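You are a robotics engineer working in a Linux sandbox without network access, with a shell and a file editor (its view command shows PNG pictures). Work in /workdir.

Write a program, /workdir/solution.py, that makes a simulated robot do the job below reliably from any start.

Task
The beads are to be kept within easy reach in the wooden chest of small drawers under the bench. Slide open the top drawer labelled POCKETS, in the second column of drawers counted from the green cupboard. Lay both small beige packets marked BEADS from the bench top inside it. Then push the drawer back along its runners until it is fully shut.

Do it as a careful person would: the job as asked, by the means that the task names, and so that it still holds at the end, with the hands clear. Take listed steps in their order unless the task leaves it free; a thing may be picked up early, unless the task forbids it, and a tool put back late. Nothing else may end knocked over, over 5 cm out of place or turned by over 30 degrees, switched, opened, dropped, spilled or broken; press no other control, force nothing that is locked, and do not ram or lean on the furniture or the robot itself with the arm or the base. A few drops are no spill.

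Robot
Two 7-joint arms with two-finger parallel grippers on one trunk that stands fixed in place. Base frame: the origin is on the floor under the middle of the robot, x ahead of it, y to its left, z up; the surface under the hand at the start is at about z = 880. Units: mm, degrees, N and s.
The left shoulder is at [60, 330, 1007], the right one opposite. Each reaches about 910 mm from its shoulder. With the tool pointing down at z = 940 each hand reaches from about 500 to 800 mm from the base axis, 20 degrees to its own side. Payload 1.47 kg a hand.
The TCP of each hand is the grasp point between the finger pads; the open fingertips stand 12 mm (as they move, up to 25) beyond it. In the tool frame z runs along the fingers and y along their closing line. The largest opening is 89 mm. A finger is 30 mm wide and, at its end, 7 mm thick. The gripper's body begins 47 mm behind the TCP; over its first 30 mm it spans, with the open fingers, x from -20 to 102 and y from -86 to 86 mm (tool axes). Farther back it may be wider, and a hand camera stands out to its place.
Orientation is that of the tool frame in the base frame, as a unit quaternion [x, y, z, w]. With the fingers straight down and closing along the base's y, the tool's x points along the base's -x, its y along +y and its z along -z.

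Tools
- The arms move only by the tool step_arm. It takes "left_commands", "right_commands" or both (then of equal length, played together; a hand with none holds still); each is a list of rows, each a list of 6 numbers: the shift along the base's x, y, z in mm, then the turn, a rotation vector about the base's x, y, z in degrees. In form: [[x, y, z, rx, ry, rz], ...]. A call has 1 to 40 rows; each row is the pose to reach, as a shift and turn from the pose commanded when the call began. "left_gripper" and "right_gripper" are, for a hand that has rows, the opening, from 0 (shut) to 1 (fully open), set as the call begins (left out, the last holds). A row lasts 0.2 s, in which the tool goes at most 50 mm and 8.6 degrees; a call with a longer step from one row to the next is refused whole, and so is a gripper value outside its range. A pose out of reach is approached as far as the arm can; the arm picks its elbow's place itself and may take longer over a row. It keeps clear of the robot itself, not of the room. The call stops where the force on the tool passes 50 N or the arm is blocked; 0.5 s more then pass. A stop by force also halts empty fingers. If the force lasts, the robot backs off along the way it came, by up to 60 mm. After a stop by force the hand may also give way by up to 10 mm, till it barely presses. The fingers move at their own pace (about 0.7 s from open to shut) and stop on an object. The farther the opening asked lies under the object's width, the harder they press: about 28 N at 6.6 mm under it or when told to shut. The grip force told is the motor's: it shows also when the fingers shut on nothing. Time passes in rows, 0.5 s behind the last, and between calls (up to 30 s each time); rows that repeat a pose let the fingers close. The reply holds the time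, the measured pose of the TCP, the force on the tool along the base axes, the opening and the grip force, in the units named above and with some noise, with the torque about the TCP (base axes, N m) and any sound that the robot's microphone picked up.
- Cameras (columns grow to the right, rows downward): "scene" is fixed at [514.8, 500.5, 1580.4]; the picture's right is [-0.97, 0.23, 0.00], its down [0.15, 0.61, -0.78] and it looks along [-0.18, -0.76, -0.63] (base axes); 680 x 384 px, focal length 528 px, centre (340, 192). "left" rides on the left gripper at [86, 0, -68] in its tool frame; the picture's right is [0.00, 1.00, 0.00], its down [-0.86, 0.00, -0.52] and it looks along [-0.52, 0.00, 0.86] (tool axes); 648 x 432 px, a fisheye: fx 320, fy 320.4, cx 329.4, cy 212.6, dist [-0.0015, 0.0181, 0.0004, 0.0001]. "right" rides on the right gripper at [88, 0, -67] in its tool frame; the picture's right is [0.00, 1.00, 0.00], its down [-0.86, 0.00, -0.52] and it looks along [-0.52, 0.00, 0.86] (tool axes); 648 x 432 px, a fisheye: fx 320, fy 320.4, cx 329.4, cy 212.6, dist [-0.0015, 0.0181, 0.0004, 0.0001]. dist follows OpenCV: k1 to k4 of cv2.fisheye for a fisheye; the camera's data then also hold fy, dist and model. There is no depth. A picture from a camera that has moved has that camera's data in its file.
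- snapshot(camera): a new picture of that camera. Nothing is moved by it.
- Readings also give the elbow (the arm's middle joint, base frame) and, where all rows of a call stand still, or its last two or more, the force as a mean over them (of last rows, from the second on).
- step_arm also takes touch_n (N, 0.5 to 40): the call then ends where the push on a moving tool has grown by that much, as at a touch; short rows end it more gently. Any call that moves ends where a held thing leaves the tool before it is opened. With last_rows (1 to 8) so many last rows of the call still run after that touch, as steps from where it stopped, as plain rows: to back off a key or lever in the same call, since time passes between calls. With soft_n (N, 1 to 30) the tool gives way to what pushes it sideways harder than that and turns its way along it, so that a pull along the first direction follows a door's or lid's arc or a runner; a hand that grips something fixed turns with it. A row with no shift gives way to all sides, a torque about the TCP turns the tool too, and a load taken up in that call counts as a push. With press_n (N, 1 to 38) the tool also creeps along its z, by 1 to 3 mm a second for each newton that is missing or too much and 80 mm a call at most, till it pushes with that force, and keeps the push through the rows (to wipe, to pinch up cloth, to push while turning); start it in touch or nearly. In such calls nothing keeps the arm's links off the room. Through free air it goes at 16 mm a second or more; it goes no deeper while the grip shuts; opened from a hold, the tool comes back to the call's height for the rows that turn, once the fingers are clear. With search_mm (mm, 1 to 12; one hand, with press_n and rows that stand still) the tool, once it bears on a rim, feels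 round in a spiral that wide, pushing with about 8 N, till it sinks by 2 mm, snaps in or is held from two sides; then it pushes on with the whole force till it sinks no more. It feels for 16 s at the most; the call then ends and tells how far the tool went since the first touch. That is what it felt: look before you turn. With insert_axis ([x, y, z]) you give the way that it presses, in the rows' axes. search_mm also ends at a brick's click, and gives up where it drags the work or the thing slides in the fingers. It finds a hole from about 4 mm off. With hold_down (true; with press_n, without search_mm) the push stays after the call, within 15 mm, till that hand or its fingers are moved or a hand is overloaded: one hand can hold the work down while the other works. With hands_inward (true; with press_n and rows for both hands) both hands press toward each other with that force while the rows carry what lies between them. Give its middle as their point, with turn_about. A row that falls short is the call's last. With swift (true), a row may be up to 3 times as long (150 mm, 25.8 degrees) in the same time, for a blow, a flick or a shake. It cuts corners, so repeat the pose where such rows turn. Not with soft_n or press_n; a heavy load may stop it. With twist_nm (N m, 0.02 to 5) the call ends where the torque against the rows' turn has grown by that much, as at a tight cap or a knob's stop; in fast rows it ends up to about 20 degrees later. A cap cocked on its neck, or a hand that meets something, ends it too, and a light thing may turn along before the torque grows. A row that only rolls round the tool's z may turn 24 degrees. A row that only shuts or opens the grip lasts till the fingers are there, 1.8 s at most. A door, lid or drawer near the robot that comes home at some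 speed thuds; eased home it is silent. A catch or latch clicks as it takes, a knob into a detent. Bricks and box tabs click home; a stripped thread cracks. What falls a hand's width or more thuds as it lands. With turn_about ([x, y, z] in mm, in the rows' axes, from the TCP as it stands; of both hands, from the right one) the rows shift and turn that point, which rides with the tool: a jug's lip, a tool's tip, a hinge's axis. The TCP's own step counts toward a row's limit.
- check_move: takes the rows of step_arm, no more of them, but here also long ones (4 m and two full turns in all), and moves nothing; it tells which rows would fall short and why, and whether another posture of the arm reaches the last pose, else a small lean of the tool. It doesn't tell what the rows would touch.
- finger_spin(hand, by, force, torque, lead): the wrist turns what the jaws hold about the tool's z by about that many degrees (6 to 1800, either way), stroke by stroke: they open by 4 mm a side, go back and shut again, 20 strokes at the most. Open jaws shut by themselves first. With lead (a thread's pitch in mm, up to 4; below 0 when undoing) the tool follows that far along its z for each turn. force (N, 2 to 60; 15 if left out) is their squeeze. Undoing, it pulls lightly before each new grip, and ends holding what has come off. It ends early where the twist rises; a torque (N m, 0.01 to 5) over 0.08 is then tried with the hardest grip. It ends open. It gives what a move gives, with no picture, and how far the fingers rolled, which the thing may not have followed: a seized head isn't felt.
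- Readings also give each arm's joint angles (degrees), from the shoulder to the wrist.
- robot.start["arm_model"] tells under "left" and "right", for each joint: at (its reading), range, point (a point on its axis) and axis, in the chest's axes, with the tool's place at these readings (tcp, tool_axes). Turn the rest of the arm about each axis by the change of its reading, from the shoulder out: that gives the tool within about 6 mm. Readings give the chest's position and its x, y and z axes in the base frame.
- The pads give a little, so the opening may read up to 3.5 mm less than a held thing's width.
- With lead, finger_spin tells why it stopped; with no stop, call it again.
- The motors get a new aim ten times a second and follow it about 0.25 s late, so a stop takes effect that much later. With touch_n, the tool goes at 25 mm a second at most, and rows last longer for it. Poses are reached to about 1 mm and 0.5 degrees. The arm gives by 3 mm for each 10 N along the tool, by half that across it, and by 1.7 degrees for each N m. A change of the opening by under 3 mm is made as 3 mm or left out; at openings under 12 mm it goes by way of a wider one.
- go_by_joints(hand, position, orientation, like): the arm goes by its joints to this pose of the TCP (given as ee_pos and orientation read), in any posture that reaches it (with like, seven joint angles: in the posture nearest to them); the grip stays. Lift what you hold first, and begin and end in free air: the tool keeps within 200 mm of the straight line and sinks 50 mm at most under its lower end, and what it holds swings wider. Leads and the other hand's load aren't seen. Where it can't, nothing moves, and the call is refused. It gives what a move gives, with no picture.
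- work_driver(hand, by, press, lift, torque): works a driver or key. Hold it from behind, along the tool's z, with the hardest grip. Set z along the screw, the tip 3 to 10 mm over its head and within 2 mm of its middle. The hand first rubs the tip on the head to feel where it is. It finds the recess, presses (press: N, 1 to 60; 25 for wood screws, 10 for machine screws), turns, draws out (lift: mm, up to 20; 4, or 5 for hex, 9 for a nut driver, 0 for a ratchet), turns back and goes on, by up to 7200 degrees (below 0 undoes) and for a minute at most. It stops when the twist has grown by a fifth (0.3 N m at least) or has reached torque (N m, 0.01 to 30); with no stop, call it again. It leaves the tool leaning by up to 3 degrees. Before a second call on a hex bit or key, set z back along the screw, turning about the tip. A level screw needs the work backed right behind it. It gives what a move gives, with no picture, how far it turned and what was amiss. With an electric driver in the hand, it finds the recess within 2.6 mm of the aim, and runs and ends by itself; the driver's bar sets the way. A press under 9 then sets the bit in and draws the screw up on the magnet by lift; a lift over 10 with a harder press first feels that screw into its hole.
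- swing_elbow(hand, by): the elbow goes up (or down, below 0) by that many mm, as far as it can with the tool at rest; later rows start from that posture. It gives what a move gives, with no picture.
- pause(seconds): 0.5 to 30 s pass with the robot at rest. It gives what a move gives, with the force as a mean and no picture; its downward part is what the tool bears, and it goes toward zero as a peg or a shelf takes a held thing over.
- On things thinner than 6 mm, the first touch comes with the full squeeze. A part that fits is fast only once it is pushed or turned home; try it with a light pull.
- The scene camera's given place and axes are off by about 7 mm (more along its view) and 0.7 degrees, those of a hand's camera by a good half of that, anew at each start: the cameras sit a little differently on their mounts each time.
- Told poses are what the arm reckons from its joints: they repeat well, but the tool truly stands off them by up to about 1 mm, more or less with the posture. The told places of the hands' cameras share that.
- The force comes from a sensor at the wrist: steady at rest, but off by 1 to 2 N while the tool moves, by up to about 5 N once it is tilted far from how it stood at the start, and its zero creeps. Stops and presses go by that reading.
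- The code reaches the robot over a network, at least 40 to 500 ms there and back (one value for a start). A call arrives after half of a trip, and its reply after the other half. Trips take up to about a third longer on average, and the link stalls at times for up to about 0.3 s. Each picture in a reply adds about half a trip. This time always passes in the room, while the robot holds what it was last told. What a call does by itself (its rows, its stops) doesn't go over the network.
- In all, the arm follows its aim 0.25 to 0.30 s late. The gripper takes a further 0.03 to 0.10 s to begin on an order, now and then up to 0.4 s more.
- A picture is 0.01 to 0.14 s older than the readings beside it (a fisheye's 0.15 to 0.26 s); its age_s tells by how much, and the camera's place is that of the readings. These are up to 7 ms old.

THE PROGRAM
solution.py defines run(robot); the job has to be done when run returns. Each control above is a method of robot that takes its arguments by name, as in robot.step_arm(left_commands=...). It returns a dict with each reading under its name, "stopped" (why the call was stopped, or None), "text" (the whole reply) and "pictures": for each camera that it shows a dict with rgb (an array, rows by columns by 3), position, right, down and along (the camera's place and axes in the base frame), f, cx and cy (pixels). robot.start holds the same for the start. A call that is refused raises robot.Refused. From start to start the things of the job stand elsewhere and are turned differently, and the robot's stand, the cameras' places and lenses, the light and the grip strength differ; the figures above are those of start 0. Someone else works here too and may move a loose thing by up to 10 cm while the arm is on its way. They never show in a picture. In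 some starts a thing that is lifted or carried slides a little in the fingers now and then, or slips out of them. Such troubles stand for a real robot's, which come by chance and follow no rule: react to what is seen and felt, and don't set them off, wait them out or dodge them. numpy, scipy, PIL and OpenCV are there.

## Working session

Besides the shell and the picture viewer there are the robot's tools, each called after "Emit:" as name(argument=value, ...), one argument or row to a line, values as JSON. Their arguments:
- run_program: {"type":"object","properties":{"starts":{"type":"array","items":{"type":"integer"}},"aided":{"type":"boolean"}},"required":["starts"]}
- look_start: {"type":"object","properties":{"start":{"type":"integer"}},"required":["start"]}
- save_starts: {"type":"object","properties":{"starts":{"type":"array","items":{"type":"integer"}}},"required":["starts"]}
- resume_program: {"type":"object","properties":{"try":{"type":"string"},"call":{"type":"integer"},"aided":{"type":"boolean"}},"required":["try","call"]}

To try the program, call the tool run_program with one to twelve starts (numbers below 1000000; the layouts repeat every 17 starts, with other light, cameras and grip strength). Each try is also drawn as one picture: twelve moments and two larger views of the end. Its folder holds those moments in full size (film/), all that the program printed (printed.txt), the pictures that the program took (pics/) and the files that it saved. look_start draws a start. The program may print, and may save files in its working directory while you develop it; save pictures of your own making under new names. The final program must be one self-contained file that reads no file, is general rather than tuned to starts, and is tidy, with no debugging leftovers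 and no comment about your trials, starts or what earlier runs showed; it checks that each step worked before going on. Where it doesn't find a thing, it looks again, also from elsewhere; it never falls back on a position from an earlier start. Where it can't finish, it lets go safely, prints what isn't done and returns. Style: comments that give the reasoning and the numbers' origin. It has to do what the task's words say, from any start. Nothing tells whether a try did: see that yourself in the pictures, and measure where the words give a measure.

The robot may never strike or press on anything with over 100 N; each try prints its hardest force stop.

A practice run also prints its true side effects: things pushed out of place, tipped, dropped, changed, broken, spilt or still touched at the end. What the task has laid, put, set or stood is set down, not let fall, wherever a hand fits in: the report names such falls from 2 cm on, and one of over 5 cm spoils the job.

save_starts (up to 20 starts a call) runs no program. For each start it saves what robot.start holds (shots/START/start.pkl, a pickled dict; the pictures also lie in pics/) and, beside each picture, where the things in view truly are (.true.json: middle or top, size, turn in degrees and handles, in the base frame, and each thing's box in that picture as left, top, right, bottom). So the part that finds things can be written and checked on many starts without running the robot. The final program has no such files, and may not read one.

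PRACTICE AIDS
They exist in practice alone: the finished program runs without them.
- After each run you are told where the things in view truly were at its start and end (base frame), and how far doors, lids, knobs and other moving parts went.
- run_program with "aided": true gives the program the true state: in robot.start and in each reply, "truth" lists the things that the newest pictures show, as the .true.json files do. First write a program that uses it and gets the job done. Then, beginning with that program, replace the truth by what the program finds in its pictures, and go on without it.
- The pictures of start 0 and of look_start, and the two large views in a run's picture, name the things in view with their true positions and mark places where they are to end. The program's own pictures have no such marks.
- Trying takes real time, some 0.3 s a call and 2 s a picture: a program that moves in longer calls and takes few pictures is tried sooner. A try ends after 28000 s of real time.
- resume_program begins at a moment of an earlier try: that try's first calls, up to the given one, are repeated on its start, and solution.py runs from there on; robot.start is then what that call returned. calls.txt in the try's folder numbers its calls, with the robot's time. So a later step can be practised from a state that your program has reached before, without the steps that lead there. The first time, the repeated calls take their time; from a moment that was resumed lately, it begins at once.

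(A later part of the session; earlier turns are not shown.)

Emit:
run_program(
  starts=[2,15,12],
)

```text
start 2: the program ran to its end; ended at 302 s after 133 calls; force stops 0; side effects: none; picture: runs/011_start2/film.png
truly, at the start (base frame, mm): pockets drawer middle [755.0, 169.0, 732.0], slid to 0.0 (shut 0.0, open 328.0); sealed beads packet middle [584.0, 237.0, 889.0], turned 31.0 degrees; sealed beads packet middle [648.0, 83.0, 889.0], turned -14.0 degrees; heat press power key middle [750.0, 20.0, 967.0], slid to -0.0 (shut 0.0, open 3.0); transfer film middle [640.0, 540.0, 880.0], turned -90.0 degrees; transfer film middle [640.0, 640.0, 880.0], turned -90.0 degrees
truly, at the end (base frame, mm): pockets drawer middle [755.0, 169.0, 732.0], slid to 0.0 (shut 0.0, open 328.0); sealed beads packet middle [707.0, 218.0, 708.0], turned 90.0 degrees; sealed beads packet middle [708.0, 118.0, 708.0], turned 91.0 degrees; transfer film middle [640.0, 640.0, 880.0], turned -90.0 degrees; transfer film middle [640.0, 540.0, 880.0], turned -90.0 degrees
truly, parts that move: pockets drawer slides from 0 (shut) to 328 (open) mm: 0 at the start, 0 to 268.5 on the way, 0 at the end; heat press power key slides from 0 (shut) to 3 (open) mm: -0 at the start, -0 to -0 on the way, -0 at the end; heat press heat dial turns from 0 (shut) to 120 (open) degrees: 60 at the start, 60 to 60 on the way, 60 at the end; collars drawer slides from 0 (shut) to 328 (open) mm: 0 at the start, 0 to 0 on the way, 0 at the end; wax drawer slides from 0 (shut) to 328 (open) mm: 0 at the start, 0 to 0 on the way, 0 at the end; hooks drawer slides from 0 (shut) to 328 (open) mm: 0 at the start, 0 to 0 on the way, 0 at the end; polish drawer slides from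 0 (shut) to 328 (open) mm: 0 at the start, 0 to 0 on the way, 0 at the end; chalk drawer slides from 0 (shut) to 328 (open) mm: 0 at the start, 0 to 0 on the way, 0 at the end

start 15: the program ran to its end; ended at 225 s after 92 calls; force stops 0; side effects: none; picture: runs/011_start15/film.png
truly, at the start (base frame, mm): pockets drawer middle [705.0, 119.0, 732.0], slid to 0.0 (shut 0.0, open 328.0); sealed beads packet middle [572.0, -16.0, 889.0], turned -150.0 degrees; sealed beads packet middle [682.0, -184.0, 889.0], turned -108.0 degrees; stiff felt sleeve middle [590.0, -330.0, 882.0], turned -90.0 degrees; heat press power key middle [700.0, -30.0, 967.0], slid to -0.0 (shut 0.0, open 3.0); transfer film middle [590.0, 490.0, 880.0], turned -90.0 degrees; heat press platen middle [840.0, 180.0, 1139.0], turned to 0.0 degrees (shut 42.0, open 0.0)
truly, at the end (base frame, mm): pockets drawer middle [705.0, 119.0, 732.0], slid to 0.0 (shut 0.0, open 328.0); sealed beads packet middle [658.0, 169.0, 708.0], turned -90.0 degrees; sealed beads packet middle [658.0, 69.0, 708.0], turned -90.0 degrees; snap fastener middle [570.0, 720.0, 883.0], turned 180.0 degrees; transfer film middle [590.0, 590.0, 880.0], turned -90.0 degrees; stiff felt sleeve middle [590.0, -550.0, 882.0], turned -90.0 degrees; snap fastener middle [610.0, 720.0, 883.0], turned 180.0 degrees; transfer film middle [590.0, 490.0, 880.0], turned -90.0 degrees; leather cuff tab middle [600.0, 850.0, 881.0], turned -90.0 degrees; dusty loafer middle [590.0, -880.0, 922.0], turned 180.0 degrees; snap fastener middle [650.0, 720.0, 883.0], turned 180.0 degrees
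truly, parts that move: pockets drawer slides from 0 (shut) to 328 (open) mm: 0 at the start, 0 to 268.6 on the way, 0 at the end; heat press power key slides from 0 (shut) to 3 (open) mm: -0 at the start, -0 to -0 on the way, -0 at the end; heat press platen turns from 42 (shut) to 0 (open) degrees: 0 at the start, 0 to 0 on the way, 0 at the end; heat press heat dial turns from 0 (shut) to 120 (open) degrees: 60 at the start, 60 to 60 on the way, 60 at the end; collars drawer slides from 0 (shut) to 328 (open) mm: 0 at the start, 0 to 0 on the way, 0 at the end; wax drawer slides from 0 (shut) to 328 (open) mm: 0 at the start, 0 to 0 on the way, 0 at the end; hooks drawer slides from 0 (shut) to 328 (open) mm: 0 at the start, 0 to 0 on the way, 0 at the end; polish drawer slides from 0 (shut) to 328 (open) mm: 0 at the start, 0 to 0 on the way, 0 at the end

start 12: the program ran to its end; ended at 210 s after 95 calls; force stops 0; side effects: none; picture: runs/011_start12/film.png
truly, at the start (base frame, mm): pockets drawer middle [618.0, -450.0, 732.0], slid to 0.0 (shut 0.0, open 328.0); sealed beads packet middle [513.0, -298.0, 889.0], turned 49.0 degrees; sealed beads packet middle [352.0, -501.0, 889.0], turned 36.0 degrees; heat press power key middle [509.0, -552.0, 967.0], slid to -0.0 (shut 0.0, open 3.0); heat press heat dial middle [580.0, -622.0, 975.0], turned to 60.0 degrees (shut 0.0, open 120.0); heat press platen middle [756.0, -502.0, 1139.0], turned to 0.0 degrees (shut 42.0, open 0.0); stiff felt sleeve middle [219.0, -686.0, 882.0], turned -135.0 degrees; heat press middle [742.0, -573.0, 960.0], turned -135.0 degrees; wax drawer middle [434.0, -634.0, 732.0], slid to 0.0 (shut 0.0, open 328.0)
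truly, at the end (base frame, mm): pockets drawer middle [618.0, -450.0, 732.0], slid to -0.0 (shut 0.0, open 328.0); stiff felt sleeve middle [219.0, -686.0, 882.0], turned -135.0 degrees; heat press power key middle [509.0, -552.0, 967.0], slid to -0.0 (shut 0.0, open 3.0); stiff felt sleeve middle [64.0, -841.0, 882.0], turned -135.0 degrees; heat press heat dial middle [580.0, -622.0, 975.0], turned to 60.0 degrees (shut 0.0, open 120.0); wax drawer middle [434.0, -634.0, 732.0], slid to 0.0 (shut 0.0, open 328.0)
truly, parts that move: pockets drawer slides from 0 (shut) to 328 (open) mm: 0 at the start, 0 to 268.6 on the way, -0 at the end; heat press power key slides from 0 (shut) to 3 (open) mm: -0 at the start, -0 to -0 on the way, -0 at the end; heat press heat dial turns from 0 (shut) to 120 (open) degrees: 60 at the start, 60 to 60 on the way, 60 at the end; heat press platen turns from 42 (shut) to 0 (open) degrees: 0 at the start, 0 to 0 on the way, 0 at the end; wax drawer slides from 0 (shut) to 328 (open) mm: 0 at the start, 0 to 0 on the way, 0 at the end; collars drawer slides from 0 (shut) to 328 (open) mm: 0 at the start, 0 to 0 on the way, 0 at the end; hooks drawer slides from 0 (shut) to 328 (open) mm: 0 at the start, 0 to 0 on the way, 0 at the end; chalk drawer slides from 0 (shut) to 328 (open) mm: 0 at the start, 0 to 0 on the way, 0 at the end
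```

```bash
cd /workdir/runs; cut -c1-200 011_start2/log.txt | tail -n +14; echo; grep -v "^  \[" 011_start12/log.txt
```

```text
  [15] 39s r [558.4, 168.7, 743.5] q[36, 58, 27, 88, -112, 60, 41] F[-2.5, -0.2, 1.4] w27.6/0 stopped in row 26 (right hand): TOUCH
front felt 0.25
take bar None 0.0
  [16] 40s r [551.0, 168.8, 747.8] q[36, 57, 27, 90, -111, 61, 41] F[-1.7, -0.2, 1.2] w27.6/0
  [17] 42s r [551.3, 168.6, 748.0] q[36, 57, 27, 90, -111, 61, 41] F[-1.4, -0.3, 1.7] w9.6/23
  [18] 47s r [284.6, 168.4, 753.5] q[36, 43, 46, 113, -84, 63, 43] F[6.1, 4.2, 2.3] w9.9/22
pulled 269.41
  [19] 48s r [284.6, 168.4, 753.5] q[36, 43, 46, 113, -84, 63, 43] F[-0.4, 0.2, 1.0] w9.6/23
  [20] 50s r [284.6, 168.4, 753.5] q[36, 43, 46, 113, -84, 63, 43] F[-1.1, -0.2, 0.8] w27.6/0
  [21] 51s r [250.7, 166.3, 800.0] q[35, 36, 51, 116, -76, 65, 41] F[-1.2, -0.2, 0.7] w27.6/0
  [22] 54s r [250.4, 66.2, 1020.2] q[-34, 28, 111, 115, -27, 77, -4] F[-0.3, 0.3, 0.0] w27.6/0
  [24] 59s r [250.4, -658.0, 1059.8] q[-124, 86, 135, 113, -64, 128, 34] F[-0.2, 0.2, 0.0] w27.6/0
  [25] 63s r [250.3, -658.5, 1060.0] q[-58, -19, -2, 121, 0, 78, -25] F[-0.3, 0.2, 0.2] w27.6/0
packets [([24.0, 66.0], 31, (0.87))]
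packets [([90.0, -87.0], 346, (0.89)), ([27.0, 68.0], 31, (0.88))]
  [26] check_move left hand would fall short: row 23, 24, 25, 26, 27, 28, 29, 30, 31, 32, 33, 34, 35, 36, 37, 38 (row 23: joint 7 at its end (1 is at the shoulder); short by 1.0 mm and 137
plan 0 [ 90. -87.] left ((-14.00), 0, 0, -50.0)
  [28] 73s l [650.7, 82.7, 1005.4] q[4, 40, 34, 59, -22, 86, 19] F[0.5, 0.1, 0.3] w66.0/0
  [30] snap left [] []
packets [([89.0, -86.0], 346, (0.91))]
  [31] 76s l [649.2, 83.2, 946.7] q[1, 39, 34, 71, -22, 76, 20] F[-0.3, -0.2, 0.7] w66.0/0
  [33] snap left [] []
packets [([88.0, -86.0], 345, (0.9))]
  [34] 80s l [648.1, 83.3, 938.5] q[1, 39, 34, 72, -22, 75, 20] F[0.3, -0.2, 0.4] w66.0/0
  [35] 83s l [648.2, 83.2, 905.0] q[0, 40, 33, 76, -22, 70, 20] F[0.0, 0.0, 0.0] w66.0/0
  [36] 85s l [648.2, 83.2, 905.3] q[0, 40, 33, 76, -22, 70, 20] F[0.1, -0.3, 0.0] w49.7/14
  [37] 86s l [648.3, 83.1, 937.3] q[1, 39, 33, 72, -21, 74, 20] F[0.2, 0.0, -0.8] w49.7/13
  [38] 92s l [438.5, 118.0, 937.4] q[4, -5, 24, 127, 3, 58, 118] F[0.0, -0.1, -0.5] w49.1/13
  [39] 100s l [439.1, 118.1, 745.0] q[6, 20, 21, 136, -16, 26, 131] F[0.3, -0.1, -0.6] w49.1/13
  [40] 104s l [439.2, 117.6, 727.0] q[8, 23, 19, 136, -18, 24, 133] F[0.3, -0.3, 0.0] w49.1/13 stopped in row 14 (left hand): TOUCH
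  [41] 105s l [439.2, 117.6, 727.0] q[8, 23, 19, 136, -18, 24, 133] F[0.1, -0.1, 0.2] w59.5/0
  [42] 108s l [438.5, 117.8, 937.2] q[3, -5, 26, 127, 3, 57, 117] F[0.2, -0.1, -0.2] w59.5/0
  [43] 109s l [438.7, 118.8, 1000.0] q[3, -9, 24, 120, 4, 68, 116] F[0.2, -0.1, -0.3] w59.5/0
  [45] 114s l [251.1, 659.2, 1060.4] q[-33, -21, -23, 120, -8, 79, 98] F[-0.1, 0.0, -0.1] w59.5/0
  [46] 116s l [250.4, 659.0, 1060.1] q[-58, -19, -1, 121, 0, 78, 90] F[0.3, -0.1, -0.1] w59.5/0
  [48] 122s r [413.8, 168.8, 1049.3] q[-62, -57, 85, 86, 46, 75, 30] F[-0.8, -0.4, 0.3] w88.9/0
  [50] snap right [] []
in drawer [([-121.4, -49.0], 90, (0.92))]
  [52] 130s r [250.2, -659.1, 1059.7] q[-84, -21, 20, 121, 7, 79, 48] F[-0.5, -0.1, -0.4] w88.9/0
  [53] 132s r [250.4, -658.3, 1060.0] q[-67, -20, 6, 121, 2, 78, 53] F[-0.3, 0.2, -0.2] w88.9/0
  [54] check_move left hand would fall short: row 26, 27, 28, 29, 30, 31, 32, 33, 34, 35, 36, 37, 38, 39, 40 (row 26: joint 7 at its end (1 is at the shoulder); short by 0.0 mm and 111.0 d
  [55] check_move left hand would fall short: row 15, 16, 17, 18, 19, 20, 21, 22, 23, 24, 25, 26, 27, 28, 29, 30, 31, 32, 33, 34, 35, 36, 37, 38, 39, 40 (row 15: joint 7 at its end (1 is a
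plan 12 [27. 68.] left ((30.99), 0, 12, 50.0)
  [57] 138s l [565.6, 224.7, 1005.8] q[-18, 2, 34, 111, -11, 60, 52] F[-0.1, -0.3, 0.1] w65.5/0
  [59] snap left [] []
packets [([25.0, 69.0], 31, (0.92))]
  [60] 142s l [574.4, 232.5, 947.0] q[-18, 7, 32, 116, -16, 51, 55] F[0.2, -0.1, 0.3] w65.5/0
  [62] snap left [] []
packets [([25.0, 68.0], 31, (0.88))]
  [63] 145s l [575.3, 232.0, 939.0] q[-18, 7, 32, 116, -16, 50, 55] F[0.1, -0.6, 0.3] w65.5/0
  [64] 148s l [581.5, 236.2, 908.4] q[-17, 11, 31, 118, -20, 46, 57] F[0.0, -0.3, 0.3] w65.5/0
  [65] 150s l [582.0, 235.6, 908.4] q[-17, 11, 31, 118, -20, 46, 58] F[0.0, -0.1, 0.4] w49.1/13
  [66] 152s l [581.8, 234.8, 939.9] q[-17, 8, 31, 115, -17, 50, 55] F[0.0, -0.1, -0.2] w43.9/0 stopped in row 4 (left hand): the held thing left the tool
  [67] 154s l [581.8, 235.0, 939.9] q[-17, 8, 31, 115, -17, 50, 55] F[0.1, -0.3, 0.3] w60.1/0
  [68] 155s l [581.8, 235.0, 939.9] q[-17, 8, 31, 115, -17, 50, 55] F[0.2, -0.5, 0.5] w60.1/0
  [69] 156s l [581.8, 235.2, 999.8] q[-17, 5, 32, 109, -13, 59, 51] F[-0.1, -0.1, 0.3] w60.1/0
  [71] 160s l [251.3, 658.3, 1059.6] q[-49, -19, -9, 121, -3, 78, 45] F[0.0, -0.2, 0.2] w60.1/0
  [72] 162s l [251.2, 658.2, 1059.8] q[-68, -19, 7, 121, 2, 78, 39] F[0.2, -0.1, 0.3] w60.1/0
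  [74] 168s r [414.0, 167.1, 1050.8] q[-61, -43, 98, 88, 27, 66, 40] F[-1.0, -0.2, 0.4] w88.9/0
  [76] snap right [] []
in drawer [([-121.4, -49.0], 90, (0.9))]
  [78] 173s r [599.2, 169.7, 1050.6] q[-108, -45, 127, 61, 42, 64, -17] F[-0.9, 0.1, 0.6] w88.9/0
  [80] snap right [] []
packets [([23.0, 68.0], 31, (0.88))]
  [82] 183s r [251.1, -658.6, 1061.4] q[-69, -20, 7, 121, 3, 78, -2] F[-0.2, 0.0, -0.1] w88.9/0
  [83] 184s r [250.3, -658.8, 1060.1] q[-58, -19, -2, 121, 0, 78, 1] F[-0.7, -0.1, -0.1] w88.9/0
  [84] check_move left hand would fall short: row 30, 31, 32, 33, 34, 35, 36, 37, 38, 39 (row 30: joint 7 at its end (1 is at the shoulder); short by 0.0 mm and 66.0 degrees; another postu
  [85] check_move left hand would fall short: row 16, 17, 18, 19, 20, 21, 22, 23, 24, 25, 26, 27, 28, 29, 30, 31, 32, 33, 34, 35, 36, 37, 38, 39 (row 16: joint 7 at its end (1 is at the sh
plan 12 [23. 68.] left ((30.99), 0, 12, 50.0)
  [87] 190s l [561.2, 225.4, 1005.0] q[-41, 1, 56, 113, -11, 59, 52] F[-0.1, 0.0, 0.5] w66.0/0
  [89] snap left [] []
packets [([24.0, 69.0], 31, (0.91))]
  [90] 193s l [573.5, 232.3, 946.7] q[-38, 9, 54, 116, -20, 52, 58] F[-0.2, -0.4, 0.6] w66.0/0
  [92] snap left [] []
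packets [([24.0, 68.0], 31, (0.88))]
  [93] 197s l [575.2, 232.2, 939.3] q[-38, 10, 54, 117, -22, 51, 59] F[0.1, -0.3, 0.4] w66.0/0
  [94] 200s l [580.8, 235.7, 908.0] q[-35, 14, 51, 118, -27, 47, 63] F[-0.1, -0.2, 0.7] w66.0/0
  [95] 202s l [581.0, 235.6, 908.5] q[-35, 14, 51, 118, -27, 47, 63] F[0.3, -0.4, 0.5] w49.1/13
  [96] 204s l [580.8, 235.8, 939.7] q[-37, 11, 52, 116, -22, 51, 59] F[-0.3, -0.1, -0.3] w49.1/13
  [97] 208s l [438.2, 215.5, 939.9] q[-27, -14, 47, 131, -2, 62, 110] F[0.0, 0.0, -0.4] w49.1/13
  [98] 216s l [439.0, 215.5, 747.1] q[-23, 21, 42, 138, -43, 38, 145] F[-0.2, 0.0, 0.0] w49.1/14
  [99] 220s l [438.8, 215.9, 727.3] q[-20, 24, 38, 137, -48, 37, 149] F[0.0, -0.1, 0.3] w49.1/13 stopped in row 15 (left hand): TOUCH
  [100] 222s l [438.4, 214.5, 727.1] q[-20, 24, 38, 137, -48, 37, 149] F[-0.3, 0.0, 0.1] w59.5/0
  [101] 224s l [438.3, 215.1, 940.7] q[-28, -14, 48, 131, -1, 62, 109] F[-0.2, -0.3, 0.6] w59.5/0
  [102] 226s l [438.1, 215.2, 1000.5] q[-27, -18, 45, 124, 1, 72, 106] F[-0.3, 0.1, 0.2] w59.5/0
  [104] 230s l [251.0, 659.2, 1060.2] q[-54, -19, -5, 121, -2, 78, 92] F[-0.3, -0.2, 0.3] w59.5/0
  [105] 232s l [249.7, 659.1, 1060.4] q[-57, -19, -3, 121, -1, 78, 91] F[0.0, -0.1, 0.4] w59.5/0
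  [107] 238s r [413.5, 168.2, 1049.9] q[-60, -51, 91, 88, 37, 70, 34] F[-1.0, -0.2, 0.6] w88.9/0
  [109] snap right [] []
in drawer [([-121.4, -49.0], 90, (0.91)), ([-121.4, 52.0], 91, (0.9))]
  [111] 246s r [248.9, -659.8, 1060.1] q[-74, -20, 12, 121, 4, 78, 50] F[0.0, 0.2, 0.3] w88.9/0
  [112] 248s r [249.6, -659.1, 1059.8] q[-69, -20, 8, 121, 2, 78, 52] F[-0.3, 0.3, 0.1] w88.9/0
  [113] 253s r [251.0, -72.9, 1027.4] q[-1, -44, 40, 134, 26, 83, -24] F[-0.3, 0.0, 0.2] w27.6/0
  [114] 255s r [251.1, 66.9, 1020.9] q[-3, -16, 60, 116, 15, 73, -38] F[-0.2, 0.0, 0.0] w27.6/0
  [115] 258s r [250.5, 166.2, 800.0] q[39, 34, 46, 116, -74, 62, 40] F[-1.2, 0.1, 0.9] w27.6/0
  [117] snap right [] []
label 0.82 [-239.4    2.4  777.2]
take bar [-238.5    1.7  776.5] 269.41
  [118] 261s r [265.4, 166.9, 780.2] q[39, 37, 44, 115, -77, 60, 41] F[-1.3, 0.0, 1.0] w27.6/0
  [119] 264s r [284.2, 167.6, 750.6] q[40, 41, 40, 113, -81, 58, 42] F[-1.3, -0.4, 1.1] w27.6/0
  [120] 266s r [286.0, 167.5, 751.6] q[40, 41, 40, 113, -81, 58, 42] F[1.4, 1.4, 1.2] w9.6/23
  [121] 271s r [526.4, 167.8, 747.0] q[41, 54, 23, 93, -108, 60, 44] F[-8.6, -4.2, 4.3] w9.6/23
pulled 24.84
  [122] 277s r [557.6, 170.4, 744.6] q[38, 57, 23, 88, -109, 57, 41] F[0.4, 2.0, 1.3] w9.6/22 stopped in row 29 (right hand): TOUCH
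pulled -6.32
  [123] 278s r [557.6, 170.4, 744.6] q[38, 57, 23, 88, -109, 57, 41] F[-3.6, -4.2, 6.8] w9.6/23
  [124] 280s r [557.6, 170.5, 744.7] q[38, 57, 23, 88, -109, 57, 41] F[-1.7, -0.1, 1.2] w28.3/0
  [125] 282s r [538.8, 170.2, 752.3] q[39, 54, 23, 91, -108, 58, 42] F[-1.8, 0.1, 1.4] w28.3/0
  [126] 288s r [558.0, 169.9, 739.7] q[39, 57, 22, 88, -109, 57, 41] F[-2.5, 0.0, 1.5] w28.3/0 stopped in row 26 (right hand): TOUCH
front felt 0.18
  [127] 291s r [436.7, 168.8, 810.8] q[43, 40, 28, 107, -99, 65, 44] F[-1.9, 0.0, 1.4] w28.3/0
  [129] 293s r [438.3, 168.8, 812.6] q[44, 40, 28, 107, -100, 66, 46] F[-1.7, 0.0, 1.3] w28.3/0
  [130] 296s r [439.0, 68.7, 1019.7] q[4, 21, 52, 90, -17, 77, -32] F[-0.3, 0.0, 0.2] w28.3/0
  [132] 301s r [249.6, -659.6, 1060.4] q[-50, -19, -9, 121, -3, 78, -41] F[-0.1, 0.2, 0.5] w28.3/0
  [133] 302s r [249.9, -659.4, 1060.4] q[-50, -20, -9, 121, -3, 78, -41] F[-0.1, -0.2, -0.1] w28.3/0
Done

grip left (-1, 0) -44
label 0.91 [ 30.    3.8 776.5]
label at [ 30.    3.8 776.5]
front felt 2.07
take bar None 0.0
pulled 269.22
packets [([18.0, 31.0], 94, (0.9))]
packets [([13.0, 31.0], 93, (0.93)), ([42.0, -226.0], 81, (0.76))]
plan 13 [13. 31.] right ((-87.00), 0, 0, 50.0)
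packets [([13.0, 31.0], 93, (0.87))]
packets [([13.0, 31.0], 93, (0.8))]
in drawer [([-118.2, 50.0], 90, (0.89))]
plan 12 [  42. -226.] right ((80.99), 0, -12, -50.0)
packets [([45.0, -225.0], 81, (0.92))]
packets [([45.0, -225.0], 81, (0.86))]
in drawer [([-118.2, -52.0], 90, (0.89)), ([-118.2, 49.0], 90, (0.86))]
label 0.88 [-239.2   -1.8  777.9]
take bar [-237.1   -0.2  776.5] 269.22
pulled 22.64
pulled -2.31
front felt -0.31
Done
```

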